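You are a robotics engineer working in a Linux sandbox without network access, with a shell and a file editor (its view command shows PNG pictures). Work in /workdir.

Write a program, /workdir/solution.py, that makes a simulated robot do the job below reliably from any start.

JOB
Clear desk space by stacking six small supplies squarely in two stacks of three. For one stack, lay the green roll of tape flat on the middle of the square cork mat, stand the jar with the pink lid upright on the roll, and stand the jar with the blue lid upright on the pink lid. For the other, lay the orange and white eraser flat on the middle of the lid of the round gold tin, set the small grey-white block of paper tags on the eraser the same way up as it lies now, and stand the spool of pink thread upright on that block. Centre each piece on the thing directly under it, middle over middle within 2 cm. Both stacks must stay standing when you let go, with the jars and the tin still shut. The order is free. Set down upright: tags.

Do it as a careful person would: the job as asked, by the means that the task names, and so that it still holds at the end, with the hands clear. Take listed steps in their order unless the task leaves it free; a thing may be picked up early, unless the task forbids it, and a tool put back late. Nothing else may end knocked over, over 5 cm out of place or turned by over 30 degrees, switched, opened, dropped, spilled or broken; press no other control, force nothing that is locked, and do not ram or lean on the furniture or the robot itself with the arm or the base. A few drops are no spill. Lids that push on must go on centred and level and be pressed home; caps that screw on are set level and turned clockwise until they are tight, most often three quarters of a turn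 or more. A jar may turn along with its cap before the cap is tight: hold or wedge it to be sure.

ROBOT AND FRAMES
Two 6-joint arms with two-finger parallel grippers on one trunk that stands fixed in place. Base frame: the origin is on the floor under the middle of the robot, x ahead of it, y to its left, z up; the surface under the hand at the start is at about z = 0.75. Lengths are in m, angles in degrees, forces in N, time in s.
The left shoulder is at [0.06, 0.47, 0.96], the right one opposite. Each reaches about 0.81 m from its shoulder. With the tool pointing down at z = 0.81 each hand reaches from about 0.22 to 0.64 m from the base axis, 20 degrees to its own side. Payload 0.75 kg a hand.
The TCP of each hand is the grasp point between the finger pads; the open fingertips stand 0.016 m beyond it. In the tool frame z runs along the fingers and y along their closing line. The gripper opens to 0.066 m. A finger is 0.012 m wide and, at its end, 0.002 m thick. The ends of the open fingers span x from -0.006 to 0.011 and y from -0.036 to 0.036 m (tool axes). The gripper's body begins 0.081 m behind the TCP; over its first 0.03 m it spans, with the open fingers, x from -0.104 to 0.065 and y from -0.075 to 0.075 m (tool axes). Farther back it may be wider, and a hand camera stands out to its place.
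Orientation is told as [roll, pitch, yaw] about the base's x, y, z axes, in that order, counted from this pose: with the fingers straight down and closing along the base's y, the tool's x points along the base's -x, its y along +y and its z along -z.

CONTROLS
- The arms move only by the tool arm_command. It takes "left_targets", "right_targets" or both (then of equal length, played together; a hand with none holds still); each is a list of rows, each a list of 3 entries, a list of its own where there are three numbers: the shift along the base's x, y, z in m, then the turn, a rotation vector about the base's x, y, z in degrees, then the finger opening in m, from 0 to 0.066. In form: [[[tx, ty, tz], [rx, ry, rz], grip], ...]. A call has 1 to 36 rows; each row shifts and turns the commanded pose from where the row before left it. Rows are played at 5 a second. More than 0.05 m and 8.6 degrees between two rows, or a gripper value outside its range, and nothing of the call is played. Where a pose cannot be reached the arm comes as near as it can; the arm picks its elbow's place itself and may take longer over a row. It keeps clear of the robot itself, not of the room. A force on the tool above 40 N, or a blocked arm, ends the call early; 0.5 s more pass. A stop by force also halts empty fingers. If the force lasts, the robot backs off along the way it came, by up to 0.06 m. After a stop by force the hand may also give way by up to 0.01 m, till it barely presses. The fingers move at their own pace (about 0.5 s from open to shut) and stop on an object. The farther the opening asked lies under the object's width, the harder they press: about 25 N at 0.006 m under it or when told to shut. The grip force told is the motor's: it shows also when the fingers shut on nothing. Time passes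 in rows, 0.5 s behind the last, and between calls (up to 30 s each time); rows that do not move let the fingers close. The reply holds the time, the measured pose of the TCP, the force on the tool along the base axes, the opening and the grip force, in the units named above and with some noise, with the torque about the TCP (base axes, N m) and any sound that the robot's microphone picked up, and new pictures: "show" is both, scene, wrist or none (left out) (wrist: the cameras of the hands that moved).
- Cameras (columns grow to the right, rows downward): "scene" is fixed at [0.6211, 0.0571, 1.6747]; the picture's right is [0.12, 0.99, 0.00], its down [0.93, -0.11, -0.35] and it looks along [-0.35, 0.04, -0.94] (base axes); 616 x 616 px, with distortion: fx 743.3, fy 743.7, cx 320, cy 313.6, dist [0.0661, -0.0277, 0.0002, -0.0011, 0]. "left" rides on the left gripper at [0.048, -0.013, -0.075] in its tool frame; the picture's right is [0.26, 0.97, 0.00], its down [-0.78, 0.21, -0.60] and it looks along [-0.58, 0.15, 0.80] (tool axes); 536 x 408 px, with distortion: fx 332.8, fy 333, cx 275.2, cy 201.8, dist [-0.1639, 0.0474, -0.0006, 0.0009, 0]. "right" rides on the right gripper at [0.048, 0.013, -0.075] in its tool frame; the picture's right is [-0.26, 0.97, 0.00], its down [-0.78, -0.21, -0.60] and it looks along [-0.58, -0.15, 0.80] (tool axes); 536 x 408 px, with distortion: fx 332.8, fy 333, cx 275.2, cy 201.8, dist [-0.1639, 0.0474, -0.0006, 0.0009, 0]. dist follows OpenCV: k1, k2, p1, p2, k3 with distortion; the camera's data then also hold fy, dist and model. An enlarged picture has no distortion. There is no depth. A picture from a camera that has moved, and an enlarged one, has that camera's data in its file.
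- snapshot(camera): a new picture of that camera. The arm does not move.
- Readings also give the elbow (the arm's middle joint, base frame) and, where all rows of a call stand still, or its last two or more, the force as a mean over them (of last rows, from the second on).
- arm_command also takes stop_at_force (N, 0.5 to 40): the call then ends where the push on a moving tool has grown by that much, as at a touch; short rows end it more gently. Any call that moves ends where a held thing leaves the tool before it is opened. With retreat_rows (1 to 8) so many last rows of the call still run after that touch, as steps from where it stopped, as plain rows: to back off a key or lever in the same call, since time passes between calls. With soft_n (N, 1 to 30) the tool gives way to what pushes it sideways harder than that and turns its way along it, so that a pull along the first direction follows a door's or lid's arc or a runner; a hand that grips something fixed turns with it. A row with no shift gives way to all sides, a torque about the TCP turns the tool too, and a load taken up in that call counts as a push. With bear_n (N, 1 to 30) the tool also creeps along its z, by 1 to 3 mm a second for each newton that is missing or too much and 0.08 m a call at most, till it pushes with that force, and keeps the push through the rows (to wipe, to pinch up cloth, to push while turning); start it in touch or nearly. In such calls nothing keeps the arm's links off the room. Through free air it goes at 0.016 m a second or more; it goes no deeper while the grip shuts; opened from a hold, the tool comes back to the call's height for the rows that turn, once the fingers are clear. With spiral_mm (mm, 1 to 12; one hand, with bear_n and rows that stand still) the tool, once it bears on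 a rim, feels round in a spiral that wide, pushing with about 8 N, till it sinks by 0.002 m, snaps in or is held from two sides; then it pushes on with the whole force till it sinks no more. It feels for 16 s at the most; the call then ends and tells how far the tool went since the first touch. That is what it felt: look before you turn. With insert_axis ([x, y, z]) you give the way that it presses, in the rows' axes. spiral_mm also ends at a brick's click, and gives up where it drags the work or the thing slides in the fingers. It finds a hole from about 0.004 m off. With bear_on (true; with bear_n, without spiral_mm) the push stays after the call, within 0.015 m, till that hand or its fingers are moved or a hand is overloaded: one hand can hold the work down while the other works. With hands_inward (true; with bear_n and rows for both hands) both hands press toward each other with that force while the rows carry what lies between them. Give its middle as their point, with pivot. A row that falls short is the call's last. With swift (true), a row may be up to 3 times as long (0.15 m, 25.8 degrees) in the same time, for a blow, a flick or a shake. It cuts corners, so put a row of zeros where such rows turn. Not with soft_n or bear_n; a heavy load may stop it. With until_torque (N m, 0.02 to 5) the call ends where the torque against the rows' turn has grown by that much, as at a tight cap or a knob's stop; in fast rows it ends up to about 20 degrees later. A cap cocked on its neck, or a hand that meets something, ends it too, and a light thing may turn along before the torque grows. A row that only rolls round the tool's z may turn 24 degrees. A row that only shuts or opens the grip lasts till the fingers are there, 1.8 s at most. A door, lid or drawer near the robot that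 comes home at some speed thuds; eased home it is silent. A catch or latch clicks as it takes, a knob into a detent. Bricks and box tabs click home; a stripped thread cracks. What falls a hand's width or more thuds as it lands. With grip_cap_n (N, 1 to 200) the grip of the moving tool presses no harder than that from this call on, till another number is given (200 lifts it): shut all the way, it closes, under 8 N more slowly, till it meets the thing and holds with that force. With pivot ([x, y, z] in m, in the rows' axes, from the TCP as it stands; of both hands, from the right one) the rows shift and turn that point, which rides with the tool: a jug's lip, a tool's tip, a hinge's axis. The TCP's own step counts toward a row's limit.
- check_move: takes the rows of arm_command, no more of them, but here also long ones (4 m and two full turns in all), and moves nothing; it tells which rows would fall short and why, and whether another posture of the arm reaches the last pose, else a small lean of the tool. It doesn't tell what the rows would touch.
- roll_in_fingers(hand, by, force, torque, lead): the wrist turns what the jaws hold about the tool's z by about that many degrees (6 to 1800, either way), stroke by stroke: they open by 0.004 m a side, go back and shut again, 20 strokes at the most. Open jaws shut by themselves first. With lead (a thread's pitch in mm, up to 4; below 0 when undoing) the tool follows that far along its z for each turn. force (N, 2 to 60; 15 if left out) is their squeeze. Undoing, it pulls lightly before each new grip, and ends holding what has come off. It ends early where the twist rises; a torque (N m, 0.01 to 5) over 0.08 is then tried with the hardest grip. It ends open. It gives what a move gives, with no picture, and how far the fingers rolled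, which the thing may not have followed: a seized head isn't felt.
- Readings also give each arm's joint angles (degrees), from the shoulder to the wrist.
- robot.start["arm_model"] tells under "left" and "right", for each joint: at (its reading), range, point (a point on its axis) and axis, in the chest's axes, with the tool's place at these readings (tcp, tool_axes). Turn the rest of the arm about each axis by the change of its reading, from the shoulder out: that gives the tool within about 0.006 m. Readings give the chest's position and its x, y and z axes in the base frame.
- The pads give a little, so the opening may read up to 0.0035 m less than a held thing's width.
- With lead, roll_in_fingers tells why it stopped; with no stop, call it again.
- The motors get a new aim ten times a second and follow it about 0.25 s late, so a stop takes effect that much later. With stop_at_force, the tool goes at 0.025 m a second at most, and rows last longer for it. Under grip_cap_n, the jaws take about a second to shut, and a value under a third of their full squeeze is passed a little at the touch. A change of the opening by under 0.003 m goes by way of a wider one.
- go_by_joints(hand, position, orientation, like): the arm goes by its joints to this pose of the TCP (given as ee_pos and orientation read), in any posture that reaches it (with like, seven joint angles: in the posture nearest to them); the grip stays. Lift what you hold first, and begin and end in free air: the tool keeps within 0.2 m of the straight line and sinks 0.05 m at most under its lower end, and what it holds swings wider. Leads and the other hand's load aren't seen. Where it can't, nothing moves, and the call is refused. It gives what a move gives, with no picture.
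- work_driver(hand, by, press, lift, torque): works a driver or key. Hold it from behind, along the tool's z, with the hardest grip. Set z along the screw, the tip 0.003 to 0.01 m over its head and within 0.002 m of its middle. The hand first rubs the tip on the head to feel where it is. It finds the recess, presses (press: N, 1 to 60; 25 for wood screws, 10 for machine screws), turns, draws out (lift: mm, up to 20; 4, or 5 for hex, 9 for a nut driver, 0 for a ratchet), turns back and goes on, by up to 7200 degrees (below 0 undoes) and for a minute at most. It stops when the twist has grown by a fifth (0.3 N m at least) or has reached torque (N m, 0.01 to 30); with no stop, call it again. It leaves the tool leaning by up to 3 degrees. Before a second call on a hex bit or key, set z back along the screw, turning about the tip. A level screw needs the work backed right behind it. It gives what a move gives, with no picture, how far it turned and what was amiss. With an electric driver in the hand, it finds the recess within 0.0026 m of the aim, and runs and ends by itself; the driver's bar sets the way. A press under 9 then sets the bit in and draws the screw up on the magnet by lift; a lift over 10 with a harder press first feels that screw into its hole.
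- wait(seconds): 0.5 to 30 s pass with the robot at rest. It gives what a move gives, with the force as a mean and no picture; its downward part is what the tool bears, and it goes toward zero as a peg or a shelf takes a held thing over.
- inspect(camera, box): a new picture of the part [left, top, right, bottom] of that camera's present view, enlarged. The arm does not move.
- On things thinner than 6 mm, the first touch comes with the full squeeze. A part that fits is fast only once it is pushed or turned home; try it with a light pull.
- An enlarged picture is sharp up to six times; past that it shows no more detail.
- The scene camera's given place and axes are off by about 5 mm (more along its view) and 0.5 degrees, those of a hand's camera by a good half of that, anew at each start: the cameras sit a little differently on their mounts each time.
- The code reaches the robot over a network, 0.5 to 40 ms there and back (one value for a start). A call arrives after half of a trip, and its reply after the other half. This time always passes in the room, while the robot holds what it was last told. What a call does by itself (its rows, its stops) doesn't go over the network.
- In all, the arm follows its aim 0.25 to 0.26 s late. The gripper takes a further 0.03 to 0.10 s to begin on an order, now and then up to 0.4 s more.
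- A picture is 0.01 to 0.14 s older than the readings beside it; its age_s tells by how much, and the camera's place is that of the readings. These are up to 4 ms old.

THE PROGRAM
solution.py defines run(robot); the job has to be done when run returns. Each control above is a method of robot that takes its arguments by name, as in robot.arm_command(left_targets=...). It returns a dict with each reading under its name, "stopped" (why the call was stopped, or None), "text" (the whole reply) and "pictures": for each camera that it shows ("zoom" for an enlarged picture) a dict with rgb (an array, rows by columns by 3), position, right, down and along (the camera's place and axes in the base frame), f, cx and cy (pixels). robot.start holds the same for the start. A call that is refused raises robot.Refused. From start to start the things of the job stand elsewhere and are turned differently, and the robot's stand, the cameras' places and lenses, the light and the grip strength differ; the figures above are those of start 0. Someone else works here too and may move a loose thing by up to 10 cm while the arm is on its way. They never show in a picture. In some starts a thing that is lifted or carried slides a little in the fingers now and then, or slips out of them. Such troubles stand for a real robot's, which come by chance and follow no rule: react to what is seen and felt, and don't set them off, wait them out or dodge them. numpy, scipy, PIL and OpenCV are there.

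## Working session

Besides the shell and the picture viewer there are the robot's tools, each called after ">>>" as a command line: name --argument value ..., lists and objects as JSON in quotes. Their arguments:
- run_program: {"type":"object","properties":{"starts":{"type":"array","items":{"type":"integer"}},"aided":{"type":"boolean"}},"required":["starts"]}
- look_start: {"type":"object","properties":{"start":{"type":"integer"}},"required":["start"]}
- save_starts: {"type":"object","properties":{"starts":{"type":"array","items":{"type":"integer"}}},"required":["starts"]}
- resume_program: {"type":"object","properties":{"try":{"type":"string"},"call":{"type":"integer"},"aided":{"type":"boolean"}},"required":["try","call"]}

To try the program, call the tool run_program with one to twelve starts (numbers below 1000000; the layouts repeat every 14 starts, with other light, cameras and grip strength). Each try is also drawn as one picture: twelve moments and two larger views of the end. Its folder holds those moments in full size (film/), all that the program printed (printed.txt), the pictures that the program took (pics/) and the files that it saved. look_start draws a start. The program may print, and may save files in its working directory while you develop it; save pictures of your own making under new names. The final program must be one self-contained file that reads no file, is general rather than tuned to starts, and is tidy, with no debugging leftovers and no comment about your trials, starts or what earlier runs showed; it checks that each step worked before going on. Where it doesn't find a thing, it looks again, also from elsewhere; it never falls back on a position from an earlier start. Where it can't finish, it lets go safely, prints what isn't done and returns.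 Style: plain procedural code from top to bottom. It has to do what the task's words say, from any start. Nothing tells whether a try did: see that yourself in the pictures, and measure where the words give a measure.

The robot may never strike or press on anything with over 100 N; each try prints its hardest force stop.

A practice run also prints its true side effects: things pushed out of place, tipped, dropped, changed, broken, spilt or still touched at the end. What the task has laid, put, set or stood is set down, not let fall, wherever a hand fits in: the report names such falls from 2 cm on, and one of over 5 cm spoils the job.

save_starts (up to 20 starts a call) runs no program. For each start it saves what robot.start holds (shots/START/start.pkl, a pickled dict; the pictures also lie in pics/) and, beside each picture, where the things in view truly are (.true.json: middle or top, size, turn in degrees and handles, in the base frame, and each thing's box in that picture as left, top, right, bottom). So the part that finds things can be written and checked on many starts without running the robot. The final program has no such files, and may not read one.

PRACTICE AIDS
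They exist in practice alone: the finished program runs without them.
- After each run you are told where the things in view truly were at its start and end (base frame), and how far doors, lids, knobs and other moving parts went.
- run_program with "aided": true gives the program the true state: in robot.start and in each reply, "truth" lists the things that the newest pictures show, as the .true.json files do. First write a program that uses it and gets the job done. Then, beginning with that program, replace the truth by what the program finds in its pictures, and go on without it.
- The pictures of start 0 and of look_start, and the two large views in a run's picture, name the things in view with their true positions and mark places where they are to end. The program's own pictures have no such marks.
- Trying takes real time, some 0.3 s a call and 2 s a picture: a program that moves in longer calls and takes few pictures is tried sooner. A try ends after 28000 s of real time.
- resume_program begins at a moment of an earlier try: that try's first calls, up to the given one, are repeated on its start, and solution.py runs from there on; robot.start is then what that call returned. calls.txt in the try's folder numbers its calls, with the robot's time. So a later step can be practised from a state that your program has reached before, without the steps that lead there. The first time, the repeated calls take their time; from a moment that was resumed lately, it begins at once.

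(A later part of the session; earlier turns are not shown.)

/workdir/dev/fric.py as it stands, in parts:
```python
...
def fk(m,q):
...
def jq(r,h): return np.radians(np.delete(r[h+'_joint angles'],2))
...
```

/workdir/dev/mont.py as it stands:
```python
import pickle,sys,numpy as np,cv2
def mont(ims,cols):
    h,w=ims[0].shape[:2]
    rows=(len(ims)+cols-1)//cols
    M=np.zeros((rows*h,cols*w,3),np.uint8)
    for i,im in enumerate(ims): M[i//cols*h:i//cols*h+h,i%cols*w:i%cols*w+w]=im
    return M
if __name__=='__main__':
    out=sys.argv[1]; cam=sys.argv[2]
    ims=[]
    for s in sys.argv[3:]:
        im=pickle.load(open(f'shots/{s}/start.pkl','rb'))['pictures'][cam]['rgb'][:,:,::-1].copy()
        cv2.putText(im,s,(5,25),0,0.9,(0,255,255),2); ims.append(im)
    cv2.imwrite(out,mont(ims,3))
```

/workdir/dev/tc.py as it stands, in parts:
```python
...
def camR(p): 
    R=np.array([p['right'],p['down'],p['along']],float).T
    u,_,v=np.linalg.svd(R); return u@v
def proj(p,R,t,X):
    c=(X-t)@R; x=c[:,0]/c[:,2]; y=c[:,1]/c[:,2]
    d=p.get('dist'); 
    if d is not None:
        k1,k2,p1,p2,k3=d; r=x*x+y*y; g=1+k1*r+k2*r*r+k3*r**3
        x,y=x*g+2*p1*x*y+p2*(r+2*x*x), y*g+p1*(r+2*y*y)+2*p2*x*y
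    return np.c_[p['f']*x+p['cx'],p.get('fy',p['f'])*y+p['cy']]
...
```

```bash
cd /workdir; cat > dev/fric2.py <<'E'
import sys; sys.path.insert(0,'dev')
from fric import *
for run in ['runs/003_start0','runs/003_start4','runs/003_start6']:
  L=pickle.load(open(run+'/log.pkl','rb')); M=L[0][2]['arm_model']
  for hh in ('left','right'):
    rows=[]
    for tag,h,r,c in L[1:]:
        if h!=hh: continue
        p,R,J=fk(M[h],jq(r,h))
        e=np.r_[c[0]-r[h+'_ee_pos'],(Ro.from_euler('xyz',c[1],degrees=True)*Ro.from_euler('xyz',r[h+'_orientation'],degrees=True).inv()).as_rotvec()]
        if tag[:1]=='s': rows.append(np.degrees(np.linalg.solve(J,e)))
    for b in np.array(rows).reshape(-1,48,6):
        print(run,hh,'out',b[1:5].mean(0)[[1,2,4]],'in',b[8:13].mean(0)[[1,2,4]],'lat',b[18:21].mean(0)[[0,3,5]],b[23:29].mean(0)[[0,3,5]])
E
python3 dev/fric2.py; P=runs/003_start4/pics; ls $P | grep png | tr '\n' ' '; python3 - <<'E'
import pickle,cv2,sys
sys.path.insert(0,'/workdir/dev')
from mont import mont
L=pickle.load(open('/workdir/runs/003_start4/log.pkl','rb'))
ims=[r['pictures'][h]['rgb'][:,:,::-1] for t,h,r,c in L if t=='grip' and h=='left']
ims+=[r['pictures'][h]['rgb'][:,:,::-1] for t,h,r,c in L if t=='lo'][3:10]
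cv2.imwrite('/workdir/dev/a.png',mont(ims,3))
E
```

```text
runs/003_start0 left out [-0.14 -0.95  0.39] in [-2.37  0.16 -0.13] lat [-0.09 -0.05 -0.07] [ 0.23 -0.07  0.36]
runs/003_start0 left out [-0.29 -1.24  0.49] in [-3.31  0.33 -0.21] lat [-0.08 -0.01  0.19] [ 0.19 -0.26  0.58]
runs/003_start0 right out [-0.29 -0.76  0.18] in [-2.28  0.22 -0.22] lat [0.22 0.02 0.21] [-0.24  0.04 -0.29]
runs/003_start0 right out [-0.4  -0.78  0.06] in [-2.7   0.31 -0.36] lat [ 0.23 -0.29  0.39] [-0.14 -0.09  0.01]
runs/003_start0 right out [-0.45 -0.97  0.34] in [-3.    0.13 -0.17] lat [ 0.16  0.11 -0.03] [-0.27  0.42 -0.53]
runs/003_start4 left out [-0.09 -0.92  0.44] in [-2.33  0.2  -0.11] lat [-0.29  0.05 -0.31] [0.14 0.04 0.09]
runs/003_start4 left out [-0.23 -1.37  0.64] in [-3.24  0.3  -0.25] lat [-0.19 -0.02 -0.01] [ 0.24 -0.32  0.34]
runs/003_start4 right out [-0.07 -0.9   0.44] in [-2.29 -0.03 -0.1 ] lat [0.11 0.05 0.05] [-0.23  0.04 -0.3 ]
runs/003_start4 right out [-0.36 -0.73  0.39] in [-2.75  0.15 -0.21] lat [ 0.29 -0.19  0.32] [-0.28  0.09 -0.29]
runs/003_start4 right out [-0.37 -0.96  0.37] in [-3.35  0.47 -0.46] lat [ 0.16 -0.12  0.12] [-0.24  0.12 -0.27]
runs/003_start6 left out [-0.2  -0.61  0.06] in [-2.42  0.17 -0.31] lat [-0.33  0.07 -0.33] [0.12 0.13 0.17]
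runs/003_start6 left out [-0.34 -1.12  0.64] in [-3.22  0.13 -0.16] lat [-0.22  0.09 -0.17] [ 0.14 -0.1   0.21]
runs/003_start6 right out [-0.28 -0.67  0.18] in [-2.5   0.22 -0.2 ] lat [0.17 0.13 0.11] [-0.18  0.05 -0.16]
runs/003_start6 right out [-0.38 -0.73  0.16] in [-2.84  0.45 -0.53] lat [ 0.23 -0.31  0.21] [-0.1  -0.11 -0.  ]
runs/003_start6 right out [-0.36 -1.08  0.43] in [-3.2   0.17 -0.22] lat [ 0.26 -0.32  0.31] [-0.19  0.02 -0.11]
000_left.png 000_right.png 000_scene.png 003_scene.png 007_left.png 008_left.png 010_left.png 011_left.png 012_left.png 020_left.png 030_left.png 039_left.png 049_left.png 058_left.png 068_left.png 073_left.png 074_left.png 076_left.png 077_left.png 078_left.png 080_left.png 083_left.png 084_left.png 085_left.png 087_left.png 088_left.png 089_left.png 097_left.png 106_left.png 115_left.png 125_left.png 134_left.png 143_left.png 147_left.png 150_left.png 151_left.png 152_left.png 153_left.png 154_left.png 160_right.png 161_right.png 162_right.png 163_right.png 165_right.png 172_right.png 180_right.png 189_right.png 198_right.png 207_right.png 215_right.png 220_right.png 221_right.png 222_right.png 223_right.png 224_right.png 225_right.png 279_right.png 280_right.png 281_right.png 282_right.png 283_right.png 285_right.png 291_right.png 300_right.png 308_right.png 317_right.png 325_right.png 333_right.png 338_right.png 340_right.png 341_right.png 342_right.png 343_right.png 344_right.png 
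```

View /workdir/dev/a.png

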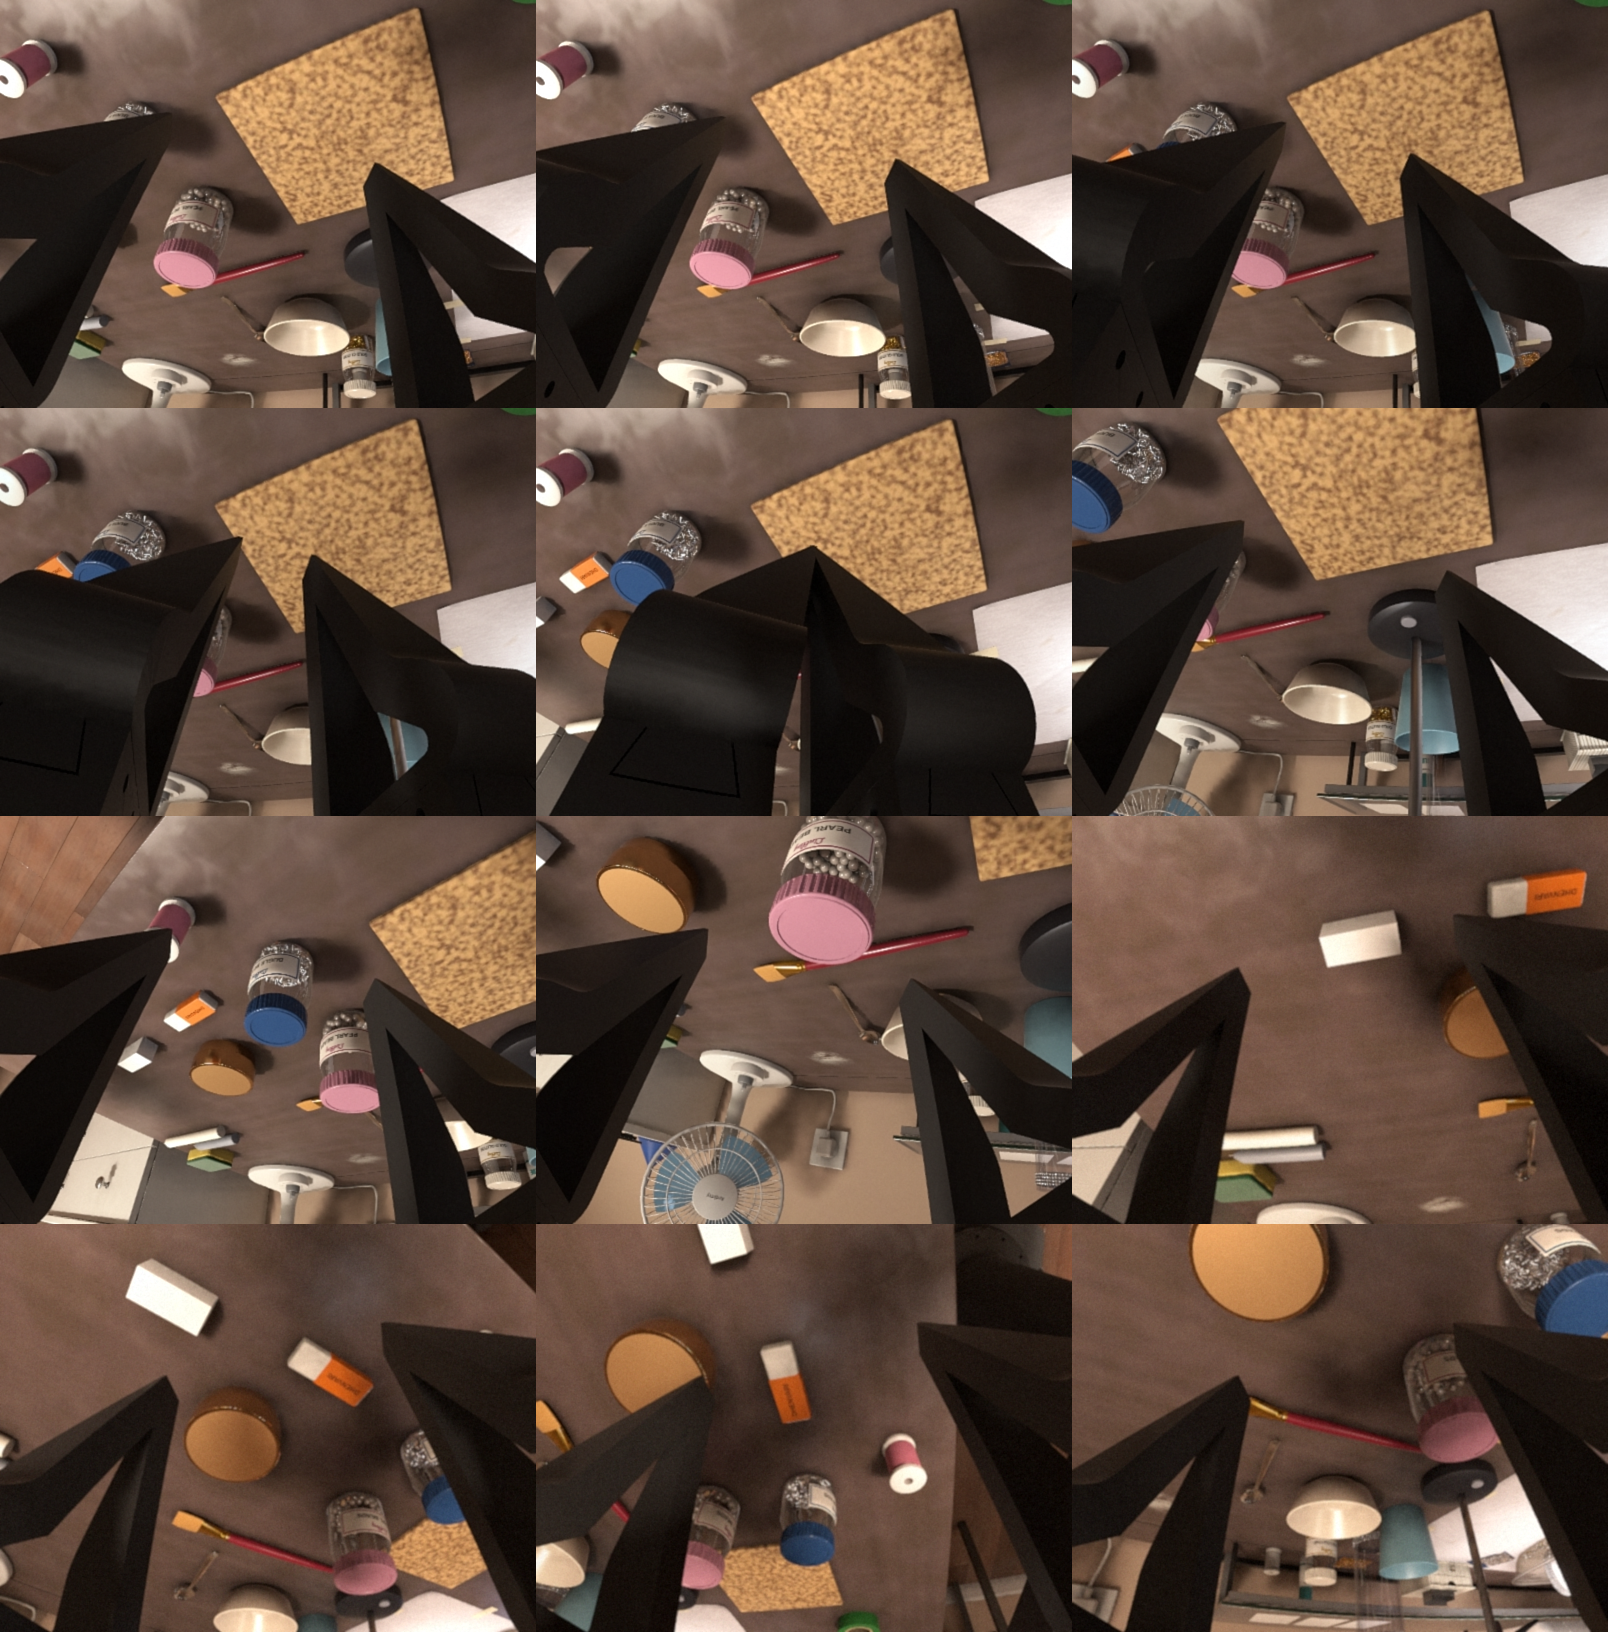

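>>> save_starts --starts '[20,21,22,23,24,25,26,27,28,29,30,31,32,33,34,35,36,37,38,39]'

```text
shots/20: start.pkl, pics/000_scene.true.json, pics/000_right.true.json, pics/000_left.true.json
shots/21: start.pkl, pics/000_scene.true.json, pics/000_right.true.json, pics/000_left.true.json
shots/22: start.pkl, pics/000_scene.true.json, pics/000_right.true.json, pics/000_left.true.json
shots/23: start.pkl, pics/000_scene.true.json, pics/000_right.true.json, pics/000_left.true.json
shots/24: start.pkl, pics/000_scene.true.json, pics/000_right.true.json, pics/000_left.true.json
shots/25: start.pkl, pics/000_scene.true.json, pics/000_right.true.json, pics/000_left.true.json
shots/26: start.pkl, pics/000_scene.true.json, pics/000_right.true.json, pics/000_left.true.json
shots/27: start.pkl, pics/000_scene.true.json, pics/000_right.true.json, pics/000_left.true.json
shots/28: start.pkl, pics/000_scene.true.json, pics/000_right.true.json, pics/000_left.true.json
shots/29: start.pkl, pics/000_scene.true.json, pics/000_right.true.json, pics/000_left.true.json
shots/30: start.pkl, pics/000_scene.true.json, pics/000_right.true.json, pics/000_left.true.json
shots/31: start.pkl, pics/000_scene.true.json, pics/000_right.true.json, pics/000_left.true.json
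shots/32: start.pkl, pics/000_scene.true.json, pics/000_right.true.json, pics/000_left.true.json
shots/33: start.pkl, pics/000_scene.true.json, pics/000_right.true.json, pics/000_left.true.json
shots/34: start.pkl, pics/000_scene.true.json, pics/000_right.true.json, pics/000_left.true.json
shots/35: start.pkl, pics/000_scene.true.json, pics/000_right.true.json, pics/000_left.true.json
shots/36: start.pkl, pics/000_scene.true.json, pics/000_right.true.json, pics/000_left.true.json
shots/37: start.pkl, pics/000_scene.true.json, pics/000_right.true.json, pics/000_left.true.json
shots/38: start.pkl, pics/000_scene.true.json, pics/000_right.true.json, pics/000_left.true.json
shots/39: start.pkl, pics/000_scene.true.json, pics/000_right.true.json, pics/000_left.true.json
```

```bash
cd /workdir; cat > dev/fing.py <<'E'
import pickle,cv2,sys,numpy as np
sys.path.insert(0,'/workdir/dev')
from mont import mont
from tc import camR
from scipy.spatial.transform import Rotation as Ro
R0=np.diag([-1.,1,-1])
def mount(r,h):
    p=r['pictures'][h]; Rt=Ro.from_euler('xyz',r[h+'_orientation'],degrees=True).as_matrix()@R0
    return Rt.T@camR(p), Rt.T@(p['position']-np.array(r[h+'_ee_pos']))
a=np.radians(36)
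RC=np.array([[0,1,0],[-np.cos(a),0,-np.sin(a)],[-np.sin(a),0,np.cos(a)]]).T
K2=np.array([[400,0,450],[0,400,130],[0,0,1.]])
def rect(r,h):
    p=r['pictures'][h]; Rm,tm=mount(r,h)
    K=np.array([[p['f'],0,p['cx']],[0,p['fy'],p['cy']],[0,0,1]])
    mx,my=cv2.initUndistortRectifyMap(K,p['dist'],RC.T@Rm,K2,(900,460),cv2.CV_32F)
    return cv2.remap(p['rgb'],mx,my,cv2.INTER_CUBIC)
if __name__=='__main__':
  L=pickle.load(open('/workdir/runs/003_start6/log.pkl','rb'))
  ims=[]
  for t,h,r,c in L:
    if t=='grip' and (h=='left' or r[h+'_grip_width']<0.03 and r[h+'_grip_width']>0.01):
        print(h,r[h+'_grip_width'],mount(r,h)[1].round(4),Ro.from_matrix(RC.T@mount(r,h)[0]).as_rotvec(degrees=True).round(2))
        im=(255*(rect(r,h)[:,:,::-1]/255.)**0.55).astype(np.uint8).copy()
        for x in range(0,900,50):
            for y in range(0,460,50): cv2.circle(im,(x,y),1,(0,255,255),-1)
        ims.append(im)
  cv2.imwrite('/workdir/dev/a.png',mont(ims,2))
  for s in range(6):
    st=pickle.load(open(f'shots/{s}/start.pkl','rb'))
    for h in ('left','right'): print(s,h,mount(st,h)[1].round(4),Ro.from_matrix(RC.T@mount(st,h)[0]).as_rotvec(degrees=True).round(2),st['pictures'][h]['f'],st['pictures'][h]['dist'])
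E
python3 dev/fing.py
```

```text
left 0.0661 [ 0.0495 -0.0134 -0.0752] [ -0.62   8.79 -11.87]
left 0.0551 [ 0.0496 -0.0133 -0.075 ] [ -0.61   8.87 -11.84]
left 0.04 [ 0.0497 -0.0136 -0.0753] [ -0.58   8.85 -11.86]
left 0.022 [ 0.0497 -0.0136 -0.0753] [ -0.6    8.88 -11.9 ]
left 0.0 [ 0.0499 -0.0137 -0.0751] [ -0.62   8.83 -11.86]
right 0.022 [ 0.0479  0.0117 -0.074 ] [-0.7  -8.78 12.04]
0 left [ 0.0471 -0.0123 -0.0752] [ -0.74   8.78 -12.02] 332.8 [-0.1639  0.0474 -0.0006  0.0009  0.    ]
0 right [ 0.0491  0.0123 -0.0739] [-0.76 -8.76 11.89] 332.8 [-0.1639  0.0474 -0.0006  0.0009  0.    ]
1 left [ 0.0495 -0.0119 -0.0748] [ -0.67   8.74 -11.88] 332.8 [-0.1639  0.0474 -0.0006  0.0009  0.    ]
1 right [ 0.0472  0.0124 -0.0738] [-0.62 -8.88 11.99] 332.8 [-0.1639  0.0474 -0.0006  0.0009  0.    ]
2 left [ 0.0495 -0.0131 -0.0747] [ -0.69   8.85 -11.88] 332.8 [-0.1639  0.0474 -0.0006  0.0009  0.    ]
2 right [ 0.0472  0.0131 -0.0741] [-0.72 -8.68 12.03] 332.8 [-0.1639  0.0474 -0.0006  0.0009  0.    ]
3 left [ 0.0468 -0.0122 -0.0748] [ -0.66   8.74 -11.94] 332.8 [-0.1639  0.0474 -0.0006  0.0009  0.    ]
3 right [ 0.049   0.0123 -0.0741] [-0.7  -8.88 11.94] 332.8 [-0.1639  0.0474 -0.0006  0.0009  0.    ]
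4 left [ 0.0495 -0.0134 -0.0748] [ -0.6    8.76 -11.95] 332.8 [-0.1639  0.0474 -0.0006  0.0009  0.    ]
4 right [ 0.0474  0.0128 -0.0741] [-0.56 -8.86 12.02] 332.8 [-0.1639  0.0474 -0.0006  0.0009  0.    ]
5 left [ 0.049  -0.0143 -0.0748] [ -0.7    8.72 -12.  ] 332.8 [-0.1639  0.0474 -0.0006  0.0009  0.    ]
5 right [ 0.048   0.0139 -0.0739] [-0.74 -8.79 11.92] 332.8 [-0.1639  0.0474 -0.0006  0.0009  0.    ]
```

View /workdir/dev/a.png

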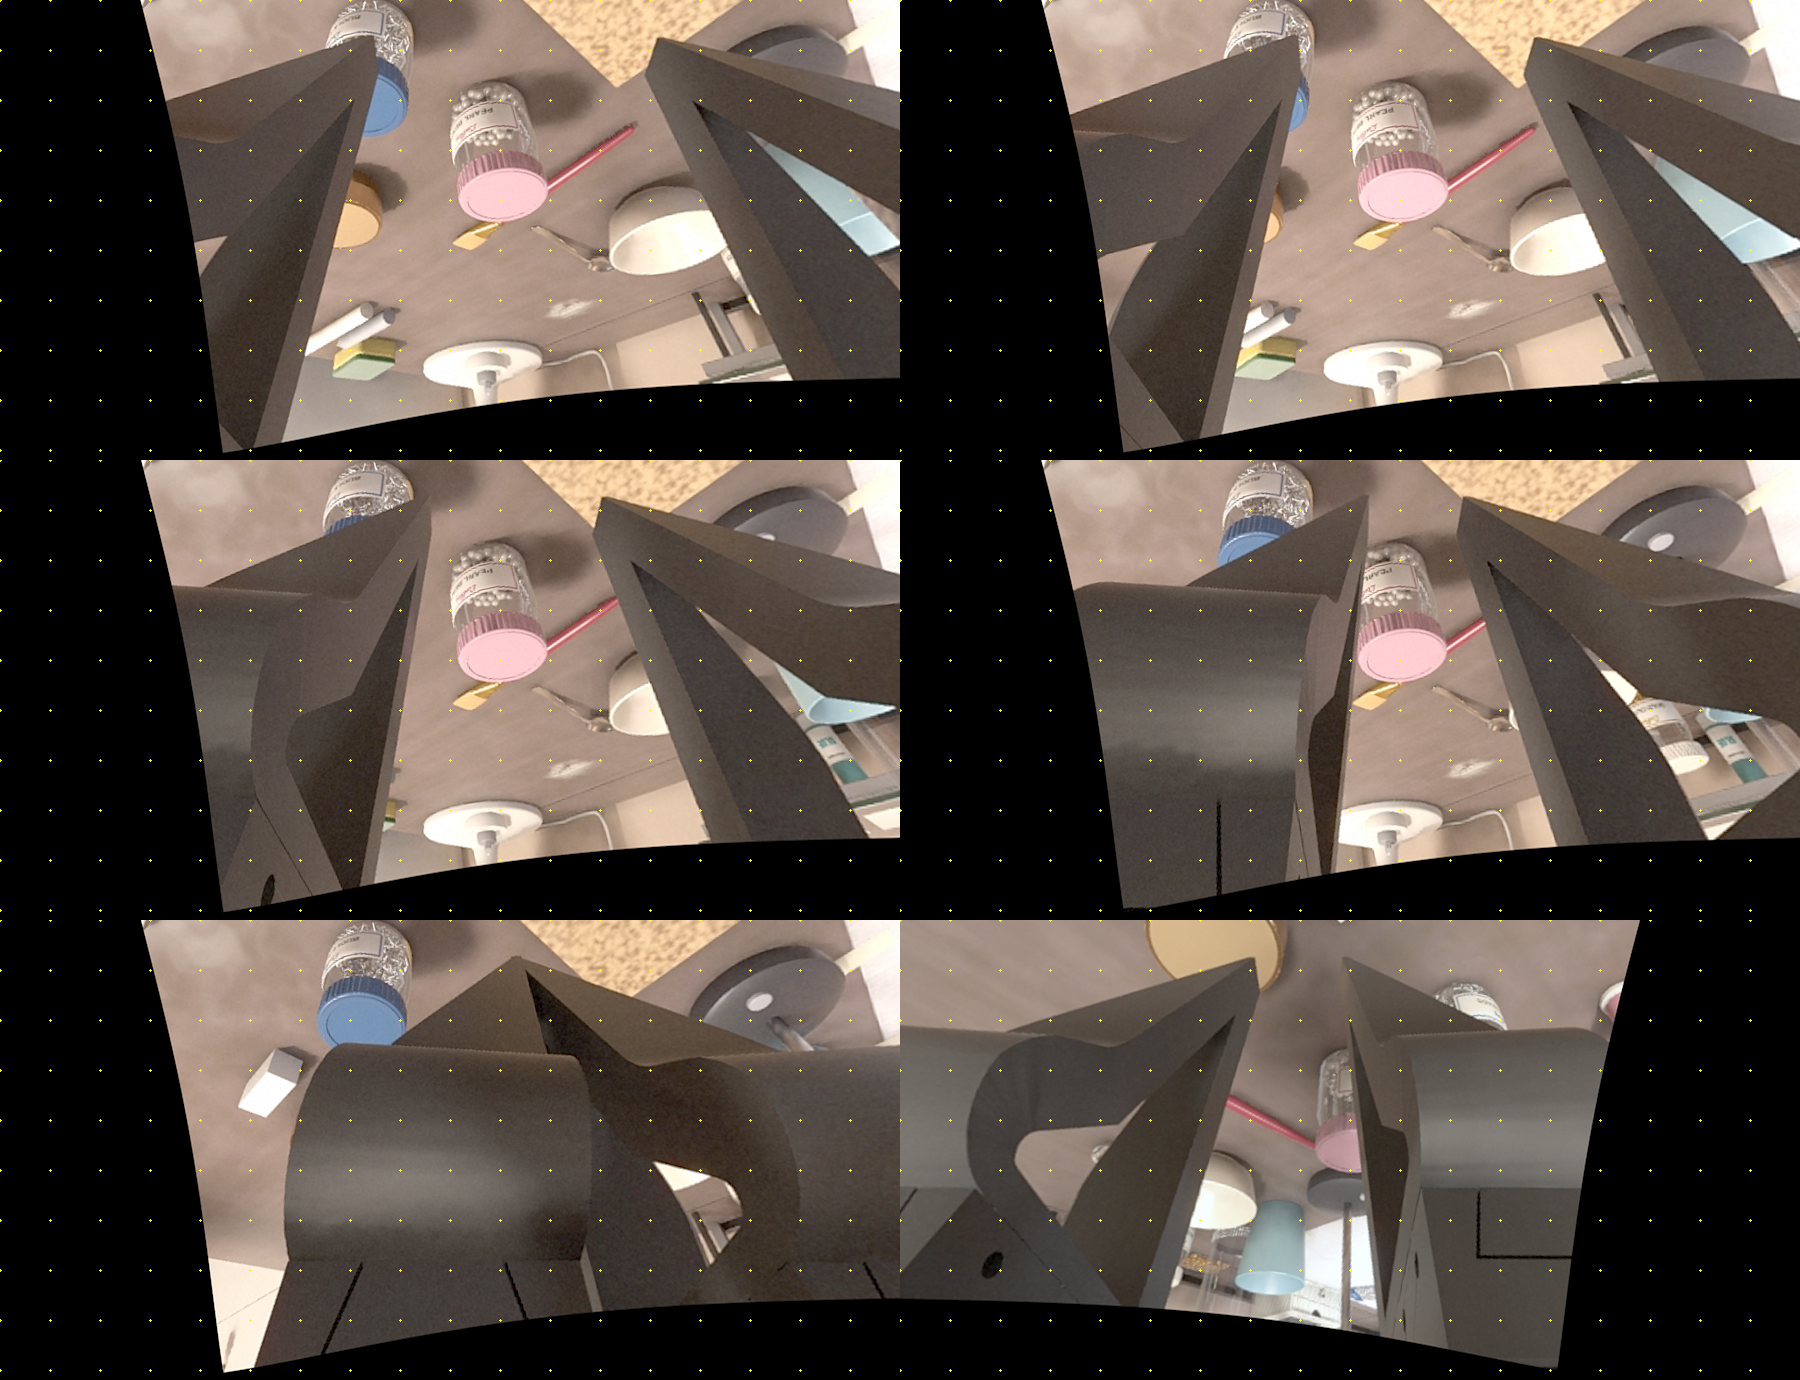

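```bash
cd /workdir; cat > dev/fing2.py <<'E'
import sys; sys.path.insert(0,'dev')
from fing import *
from tc import proj
from scipy.optimize import least_squares
from scipy.ndimage import map_coordinates
np.set_printoptions(suppress=True,precision=2,linewidth=200)
# a: outer near edge, b: tip edge, c: inner far edge
G0=np.array([0.011,0.0015,0.0125, 0.0135,0.0217, 0.011,0.0125,0.001,0.0147, -0.0187,0.008])
def lines(G,w):
    A0=np.array([G[0],G[1],G[2]]);A1=np.array([G[3],G[4],-0.019]);B0=np.array([G[5],0,G[6]]);B1=np.array([G[7],0,G[8]]);C1=np.array([G[9],G[10],-0.048])
    P=[];T=[]
    for s in (1,-1):
        for a,b,n,lo,hi in ((A1,A0,14,0,0.95),(B0,B1,5,0.2,0.8),(B1,C1,20,0.03,0.9)):
            t=np.linspace(lo,hi,n)[:,None]
            P.append((a+(b-a)*t+[0,w/2,0])*[1,s,1]); T.append(np.tile((b-a)*[1,s,1]*s,(n,1)))
    return np.vstack(P),np.vstack(T)
def uvn(r,h,G,x):
    p=r['pictures'][h]; Rm,_=mount(r,h); tm=np.array([0.048,-0.013 if h=='left' else 0.013,-0.075])
    Rm=Ro.from_rotvec(x[3:]).as_matrix()@Rm; P,T=lines(G,r[h+'_grip_width'])
    u=proj(p,Rm,tm+x[:3],P); d=proj(p,Rm,tm+x[:3],P+T*1e-3)-u; d/=np.linalg.norm(d,axis=1)[:,None]
    return u,np.c_[-d[:,1],d[:,0]]
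def search(g,u,n,L):
    s=np.arange(-L,L+.01,0.5); q=u[:,None]+n[:,None]*s[None,:,None]
    v=map_coordinates(g,[q[...,1],q[...,0]],order=1,mode='nearest'); d=np.gradient(v,axis=1)
    sc=d/(v+15)**1.5 if L>3 else d
    k=sc[:,1:-1].argmax(1)+1; i=np.arange(len(k)); a,b,c=sc[i,k-1],sc[i,k],sc[i,k+1]
    o=s[k]+0.25*np.clip((a-c)/np.minimum(a-2*b+c,-1e-9),-1,1)
    ok=(d[i,k]>1.2)&(u[:,0]>3)&(u[:,0]<532)&(u[:,1]<404)
    return u+n*o[:,None],ok
sets=[]
for s in range(40):
    st=pickle.load(open(f'shots/{s}/start.pkl','rb'))
    for h in ('left','right'):
        rs=[st]
        if s in (0,4,6): rs+=[r for t,hh,r,c in pickle.load(open(f'runs/003_start{s}/log.pkl','rb')) if hh==h and (t=='grip' and r[h+'_grip_width']>0.03 or t=='hi')]
        for r in rs: r['g'+h]=cv2.GaussianBlur(r['pictures'][h]['rgb'].astype(np.float32).max(2),(0,0),0.8)
        sets.append(dict(s=s,h=h,rs=rs,x=np.zeros(6)))
G=G0.copy()
def res(S,G,x):
    o=[]
    for r,(m,ok) in zip(S['rs'],S['m']):
        u,n=uvn(r,S['h'],G,x); o.append(((u-m)*n).sum(1)*ok)
    return np.concatenate(o)
SG=np.array([.003]*3+[.004]*3)
for it,L in enumerate([25,15,8,4,3,3,3,3,3]):
    H=np.diag(np.ones(len(G))/0.002**2); b=H@(G0-G)
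    for S in sets:
        S['m']=[search(r['g'+S['h']],*uvn(r,S['h'],G,S['x']),L) for r in S['rs']]
        for k in range(3):
            r0=res(S,G,S['x']); J=np.array([(res(S,G,S['x']+e*1e-5)-r0)/1e-5 for e in np.eye(6)]).T
            w=1/(1+(r0/(L/4))**2)
            A=J.T@(J*w[:,None])+np.diag(1/SG**2); g=-J.T@(w*r0)-S['x']/SG**2
            if k<2: S['x']=S['x']+np.linalg.solve(A,g)
        S['r']=np.median(abs(r0))
        if it>3:
            JG=np.array([(res(S,G+e*1e-5,S['x'])-r0)/1e-5 for e in np.eye(len(G))]).T
            B=JG.T@(J*w[:,None]); H+=JG.T@(JG*w[:,None])-B@np.linalg.solve(A,B.T); b+=-JG.T@(w*r0)-B@np.linalg.solve(A,g)
    if 3<it<8: G=G+np.linalg.solve(H,b); print(G*1000)
for S in sets[:30]:
    h=S['h'];print(S['s'],h,S['x'][:3]*1000,np.degrees(S['x'][3:]),round(S['r'],2),(mount(S['rs'][0],h)[1]-[0.048,-0.013 if h=='left' else 0.013,-0.075])*1000)
X=np.array([S['x'] for S in sets]); print(X[::2].mean(0)*1000,X[1::2].mean(0)*1000,X.std(0)*1000,max(S['r'] for S in sets))
E
time python3 dev/fing2.py
```

```text
[  8.61   3.79  13.67  11.3   26.51  11.87  16.34  -1.43  18.24 -24.66   9.63]
[  6.99   6.52  15.54  10.09  29.88  12.11  19.88  -2.34  20.59 -28.07  10.07]
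[  7.15   6.38  15.37  10.9   28.69  11.52  23.05  -2.76  23.3  -28.84   9.42]
[  7.17   6.12  15.34  12.91  23.71  11.25  25.27  -2.63  25.33 -28.22   8.4 ]
0 left [-1.35 -0.19  0.63] [-0.27  0.26  0.02] 0.65 [-0.86  0.71 -0.16]
0 right [ 2.82  4.23 -1.46] [ 0.28 -0.17  1.38] 0.08 [ 1.12 -0.67  1.11]
1 left [-0.21 -0.41 -4.73] [-0.19  0.08  0.14] 0.17 [1.46 1.11 0.15]
1 right [ 0.98 -2.28  0.36] [-0.02 -0.04 -0.06] 0.31 [-0.81 -0.59  1.19]
2 left [ 3.23  2.24 -2.3 ] [0.06 0.04 0.11] 0.34 [ 1.5  -0.06  0.25]
2 right [ 1.   -0.13  0.75] [ 0.19  0.04 -0.3 ] 0.26 [-0.76  0.14  0.89]
3 left [ 5.52  1.01 -0.55] [-0.06 -0.06  0.21] 0.24 [-1.24  0.81  0.22]
3 right [ 1.08 -1.99 -1.61] [ 0.09 -0.06 -0.08] 0.38 [ 0.99 -0.72  0.88]
4 left [ 3.69 -0.11 -3.36] [-0.56  0.15 -0.05] 0.43 [ 1.5  -0.36  0.25]
4 right [ 1.16  1.09 -3.14] [-0.34 -0.81  1.66] 0.09 [-0.61 -0.23  0.94]
5 left [-1.49  0.89 -1.04] [-0.03  0.17  0.04] 0.12 [ 1.02 -1.29  0.16]
5 right [-2.12 -2.31  2.84] [ 0.18  0.1  -0.02] 0.21 [-0.01  0.94  1.11]
6 left [ 0.17 -2.53 -0.27] [ 0.57 -0.63 -1.77] 0.1 [ 1.39  0.99 -0.05]
6 right [ 2.72  1.76 -7.87] [ 0.3  -0.18  1.36] 0.05 [-1.01 -0.34  1.13]
7 left [ 4.3   0.15 -4.84] [-0.41  0.02  0.26] 0.25 [-1.2  -0.36  0.13]
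7 right [ 0.5  -1.27  2.14] [ 0.21 -0.08 -0.06] 0.11 [ 1.76 -0.07  1.13]
8 left [ 4.32 -3.26 -5.78] [-0.09  0.05  0.27] 0.46 [-3.23 -0.46  3.99]
8 right [ 4.76  1.37 -3.57] [ 0.14 -0.1   0.01] 0.47 [0.95 0.3  0.96]
9 left [ 1.49 -1.72  1.34] [-0.27  0.03  0.34] 0.06 [0.43 1.2  0.09]
9 right [ 0.12  1.01 -0.51] [ 0.3   0.11 -0.14] 0.17 [ 0.12 -0.83  1.03]
10 left [0.02 4.64 0.88] [ 0.37  0.04 -0.21] 0.33 [-0.87 -0.86  0.01]
10 right [ 2.92  1.51 -1.12] [ 0.22  0.01 -0.03] 0.25 [0.92 0.32 1.48]
11 left [ 2.94 -0.01 -5.38] [-0.01 -0.16 -0.05] 0.34 [ 1.47 -0.83  0.13]
11 right [ 2.37 -0.64 -0.5 ] [ 0.18 -0.11 -0.15] 0.59 [-0.56  0.5   1.24]
12 left [ 2.57  0.25 -2.97] [-0.08 -0.04  0.18] 0.43 [-0.5   1.27 -0.08]
12 right [-2.68 -1.42 -3.98] [-0.13  0.07 -0.03] 0.11 [ 0.17 -1.26  1.05]
13 left [ 2.11 -0.63 -3.74] [-0.21  0.07  0.02] 0.19 [-1.22  1.15  0.18]
13 right [-0.99 -1.33 -2.73] [ 0.22 -0.07 -0.14] 0.3 [ 1.12 -0.97  1.11]
14 left [ 0.63  1.53 -0.96] [-0.22  0.1   0.34] 0.18 [-0.84 -0.12  0.14]
14 right [ 1.19 -2.58 -5.22] [ 0.13 -0.14 -0.22] 0.41 [ 0.82 -0.22  0.86]
[ 0.99  0.48 -1.72 -2.04  0.49  1.55] [ 0.14 -0.36 -0.95  2.04 -0.36  0.73] [2.15 1.92 2.33 3.9  2.65 6.91] 0.6459777033818714
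real	0m22.867s
user	0m18.863s
sys	0m0.767s
```

```bash
cd /workdir; python3 - <<'E'
s=open('dev/fing2.py').read()
a=s.index('G0=');b=s.index('def uvn')
s=s[:a]+'''G0=np.array([0.011,0.0125,0.001,0.0147,0.0015,0.0015, 0.0135,0.0217,0.0135,0.0217, -0.0187,0.008,-0.0187,0.008])
def lines(G,w,h):
    P=[];T=[]
    for s in (1,-1):
        k=int((s>0)==(h=='left'))
        B0=np.array([G[0],0,G[1]]);B1=np.array([G[2],0,G[3]]);A0=B0+[0,G[4+k],0];A1=np.array([G[6+2*k],G[7+2*k],-0.019]);C1=np.array([G[10+2*k],G[11+2*k],-0.048])
        for a,b,n,lo,hi in ((A1,A0,14,0,0.95),(B0,B1,7,0.15,0.85),(B1,C1,20,0.03,0.9)):
            t=np.linspace(lo,hi,n)[:,None]
            P.append((a+(b-a)*t+[0,w/2,0])*[1,s,1]); T.append(np.tile((b-a)*[1,s,1]*s,(n,1)))
    return np.vstack(P),np.vstack(T)
'''+s[b:]
s=s.replace("lines(G,r[h+'_grip_width'])","lines(G,r[h+'_grip_width'],h)").replace("[25,15,8,4,3,3,3,3,3]","[25,15,8,5,5,4,3,3,3,3,3,3,3]").replace("3<it<8","3<it<12").replace("sets[:30]","sets[:14]")
s+='''
ims=[]
for S in (sets[0],sets[1],sets[12],sets[13]):
    for r in (S['rs'][2],S['rs'][-1]):
        u,n=uvn(r,S['h'],G,S['x']); im=(255*(r['pictures'][S['h']]['rgb'][80:250,120:430,::-1]/255.)**0.55).astype(np.uint8)
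        im=cv2.resize(im,None,fx=3,fy=3,interpolation=cv2.INTER_CUBIC)
        for a in (u-[120,80]+.5)*3-.5: cv2.circle(im,tuple(np.round(a).astype(int)),1,(0,255,0),-1)
        ims.append(im)
cv2.imwrite('dev/a.png',mont(ims,2))
'''
open('dev/fing2.py','w').write(s)
E
python3 dev/fing2.py
```

```text
[  7.29  16.09  -1.34  16.61   4.96   5.27  14.37  19.73   8.6   33.79 -22.23   9.86 -20.93   5.89]
[  7.43  16.98  -2.13  17.11   3.62   2.03  14.36  19.78   8.52  28.56 -18.18   8.3  -21.59   4.3 ]
[  7.84  17.25  -2.41  17.23   2.55   0.4   14.57  19.6    8.89  23.14 -16.59   7.85 -22.39   3.58]
[  7.94  17.08  -2.43  16.98   2.41   0.55  14.68  19.34   8.66  21.78 -15.43   7.48 -22.52   3.36]
[  8.13  16.91  -2.47  16.8    1.93   0.62  14.8   18.97   8.72  20.76 -14.48   7.06 -21.91   3.26]
[  8.23  16.85  -2.44  16.72   1.63   0.77  14.93  18.59   8.67  20.23 -13.92   6.79 -21.66   3.43]
[  8.25  16.82  -2.39  16.69   1.63   0.9   15.01  18.38   9.17  18.3  -13.77   6.74 -21.75   3.71]
[  8.21  16.79  -2.35  16.67   1.84   1.13  15.06  18.27   9.69  16.49 -13.87   6.84 -22.64   4.42]
0 left [-0.36 -1.82 -0.11] [-0.39 -0.17 -0.55] 0.26 [-0.86  0.71 -0.16]
0 right [0.45 2.42 1.77] [-0.22  0.2  -0.03] 0.43 [ 1.12 -0.67  1.11]
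1 left [-1.42 -0.71  0.07] [ 0.26 -0.07  0.  ] 0.08 [1.46 1.11 0.15]
1 right [ 1.58 -1.62 -1.25] [ 0.03 -0.08  0.02] 0.05 [-0.81 -0.59  1.19]
2 left [ 3.78  1.59 -4.36] [-0.11  0.07  0.14] 0.09 [ 1.5  -0.06  0.25]
2 right [ 1.08 -0.49  1.19] [ 0.24  0.08 -0.23] 0.45 [-0.76  0.14  0.89]
3 left [ 6.    0.38 -3.26] [-0.07  0.05  0.19] 0.1 [-1.24  0.81  0.22]
3 right [ 1.14 -2.24 -1.85] [ 0.05  0.04 -0.2 ] 0.15 [ 0.99 -0.72  0.88]
4 left [ 3.7   1.32 -2.94] [0.15 0.03 0.39] 0.17 [ 1.5  -0.36  0.25]
4 right [-2.37 -0.42  1.06] [ 0.32  0.08 -0.38] 0.36 [-0.61 -0.23  0.94]
5 left [-1.85 -0.08  1.21] [ 0.03  0.03 -0.21] 0.21 [ 1.02 -1.29  0.16]
5 right [-1.95 -2.54  3.46] [ 0.01  0.01 -0.08] 0.16 [-0.01  0.94  1.11]
6 left [-2.86 -1.6   3.11] [0.37 0.04 0.06] 0.37 [ 1.39  0.99 -0.05]
6 right [-0.01  0.33 -4.27] [ 0.07  0.37 -0.16] 0.36 [-1.01 -0.34  1.13]
[ 0.58  0.16 -0.26 -0.46  0.11  1.24] [-0.23 -0.4   0.28  0.86  0.42 -1.58] [2.33 1.7  3.06 2.57 1.55 3.56] 0.4537783484298649
```

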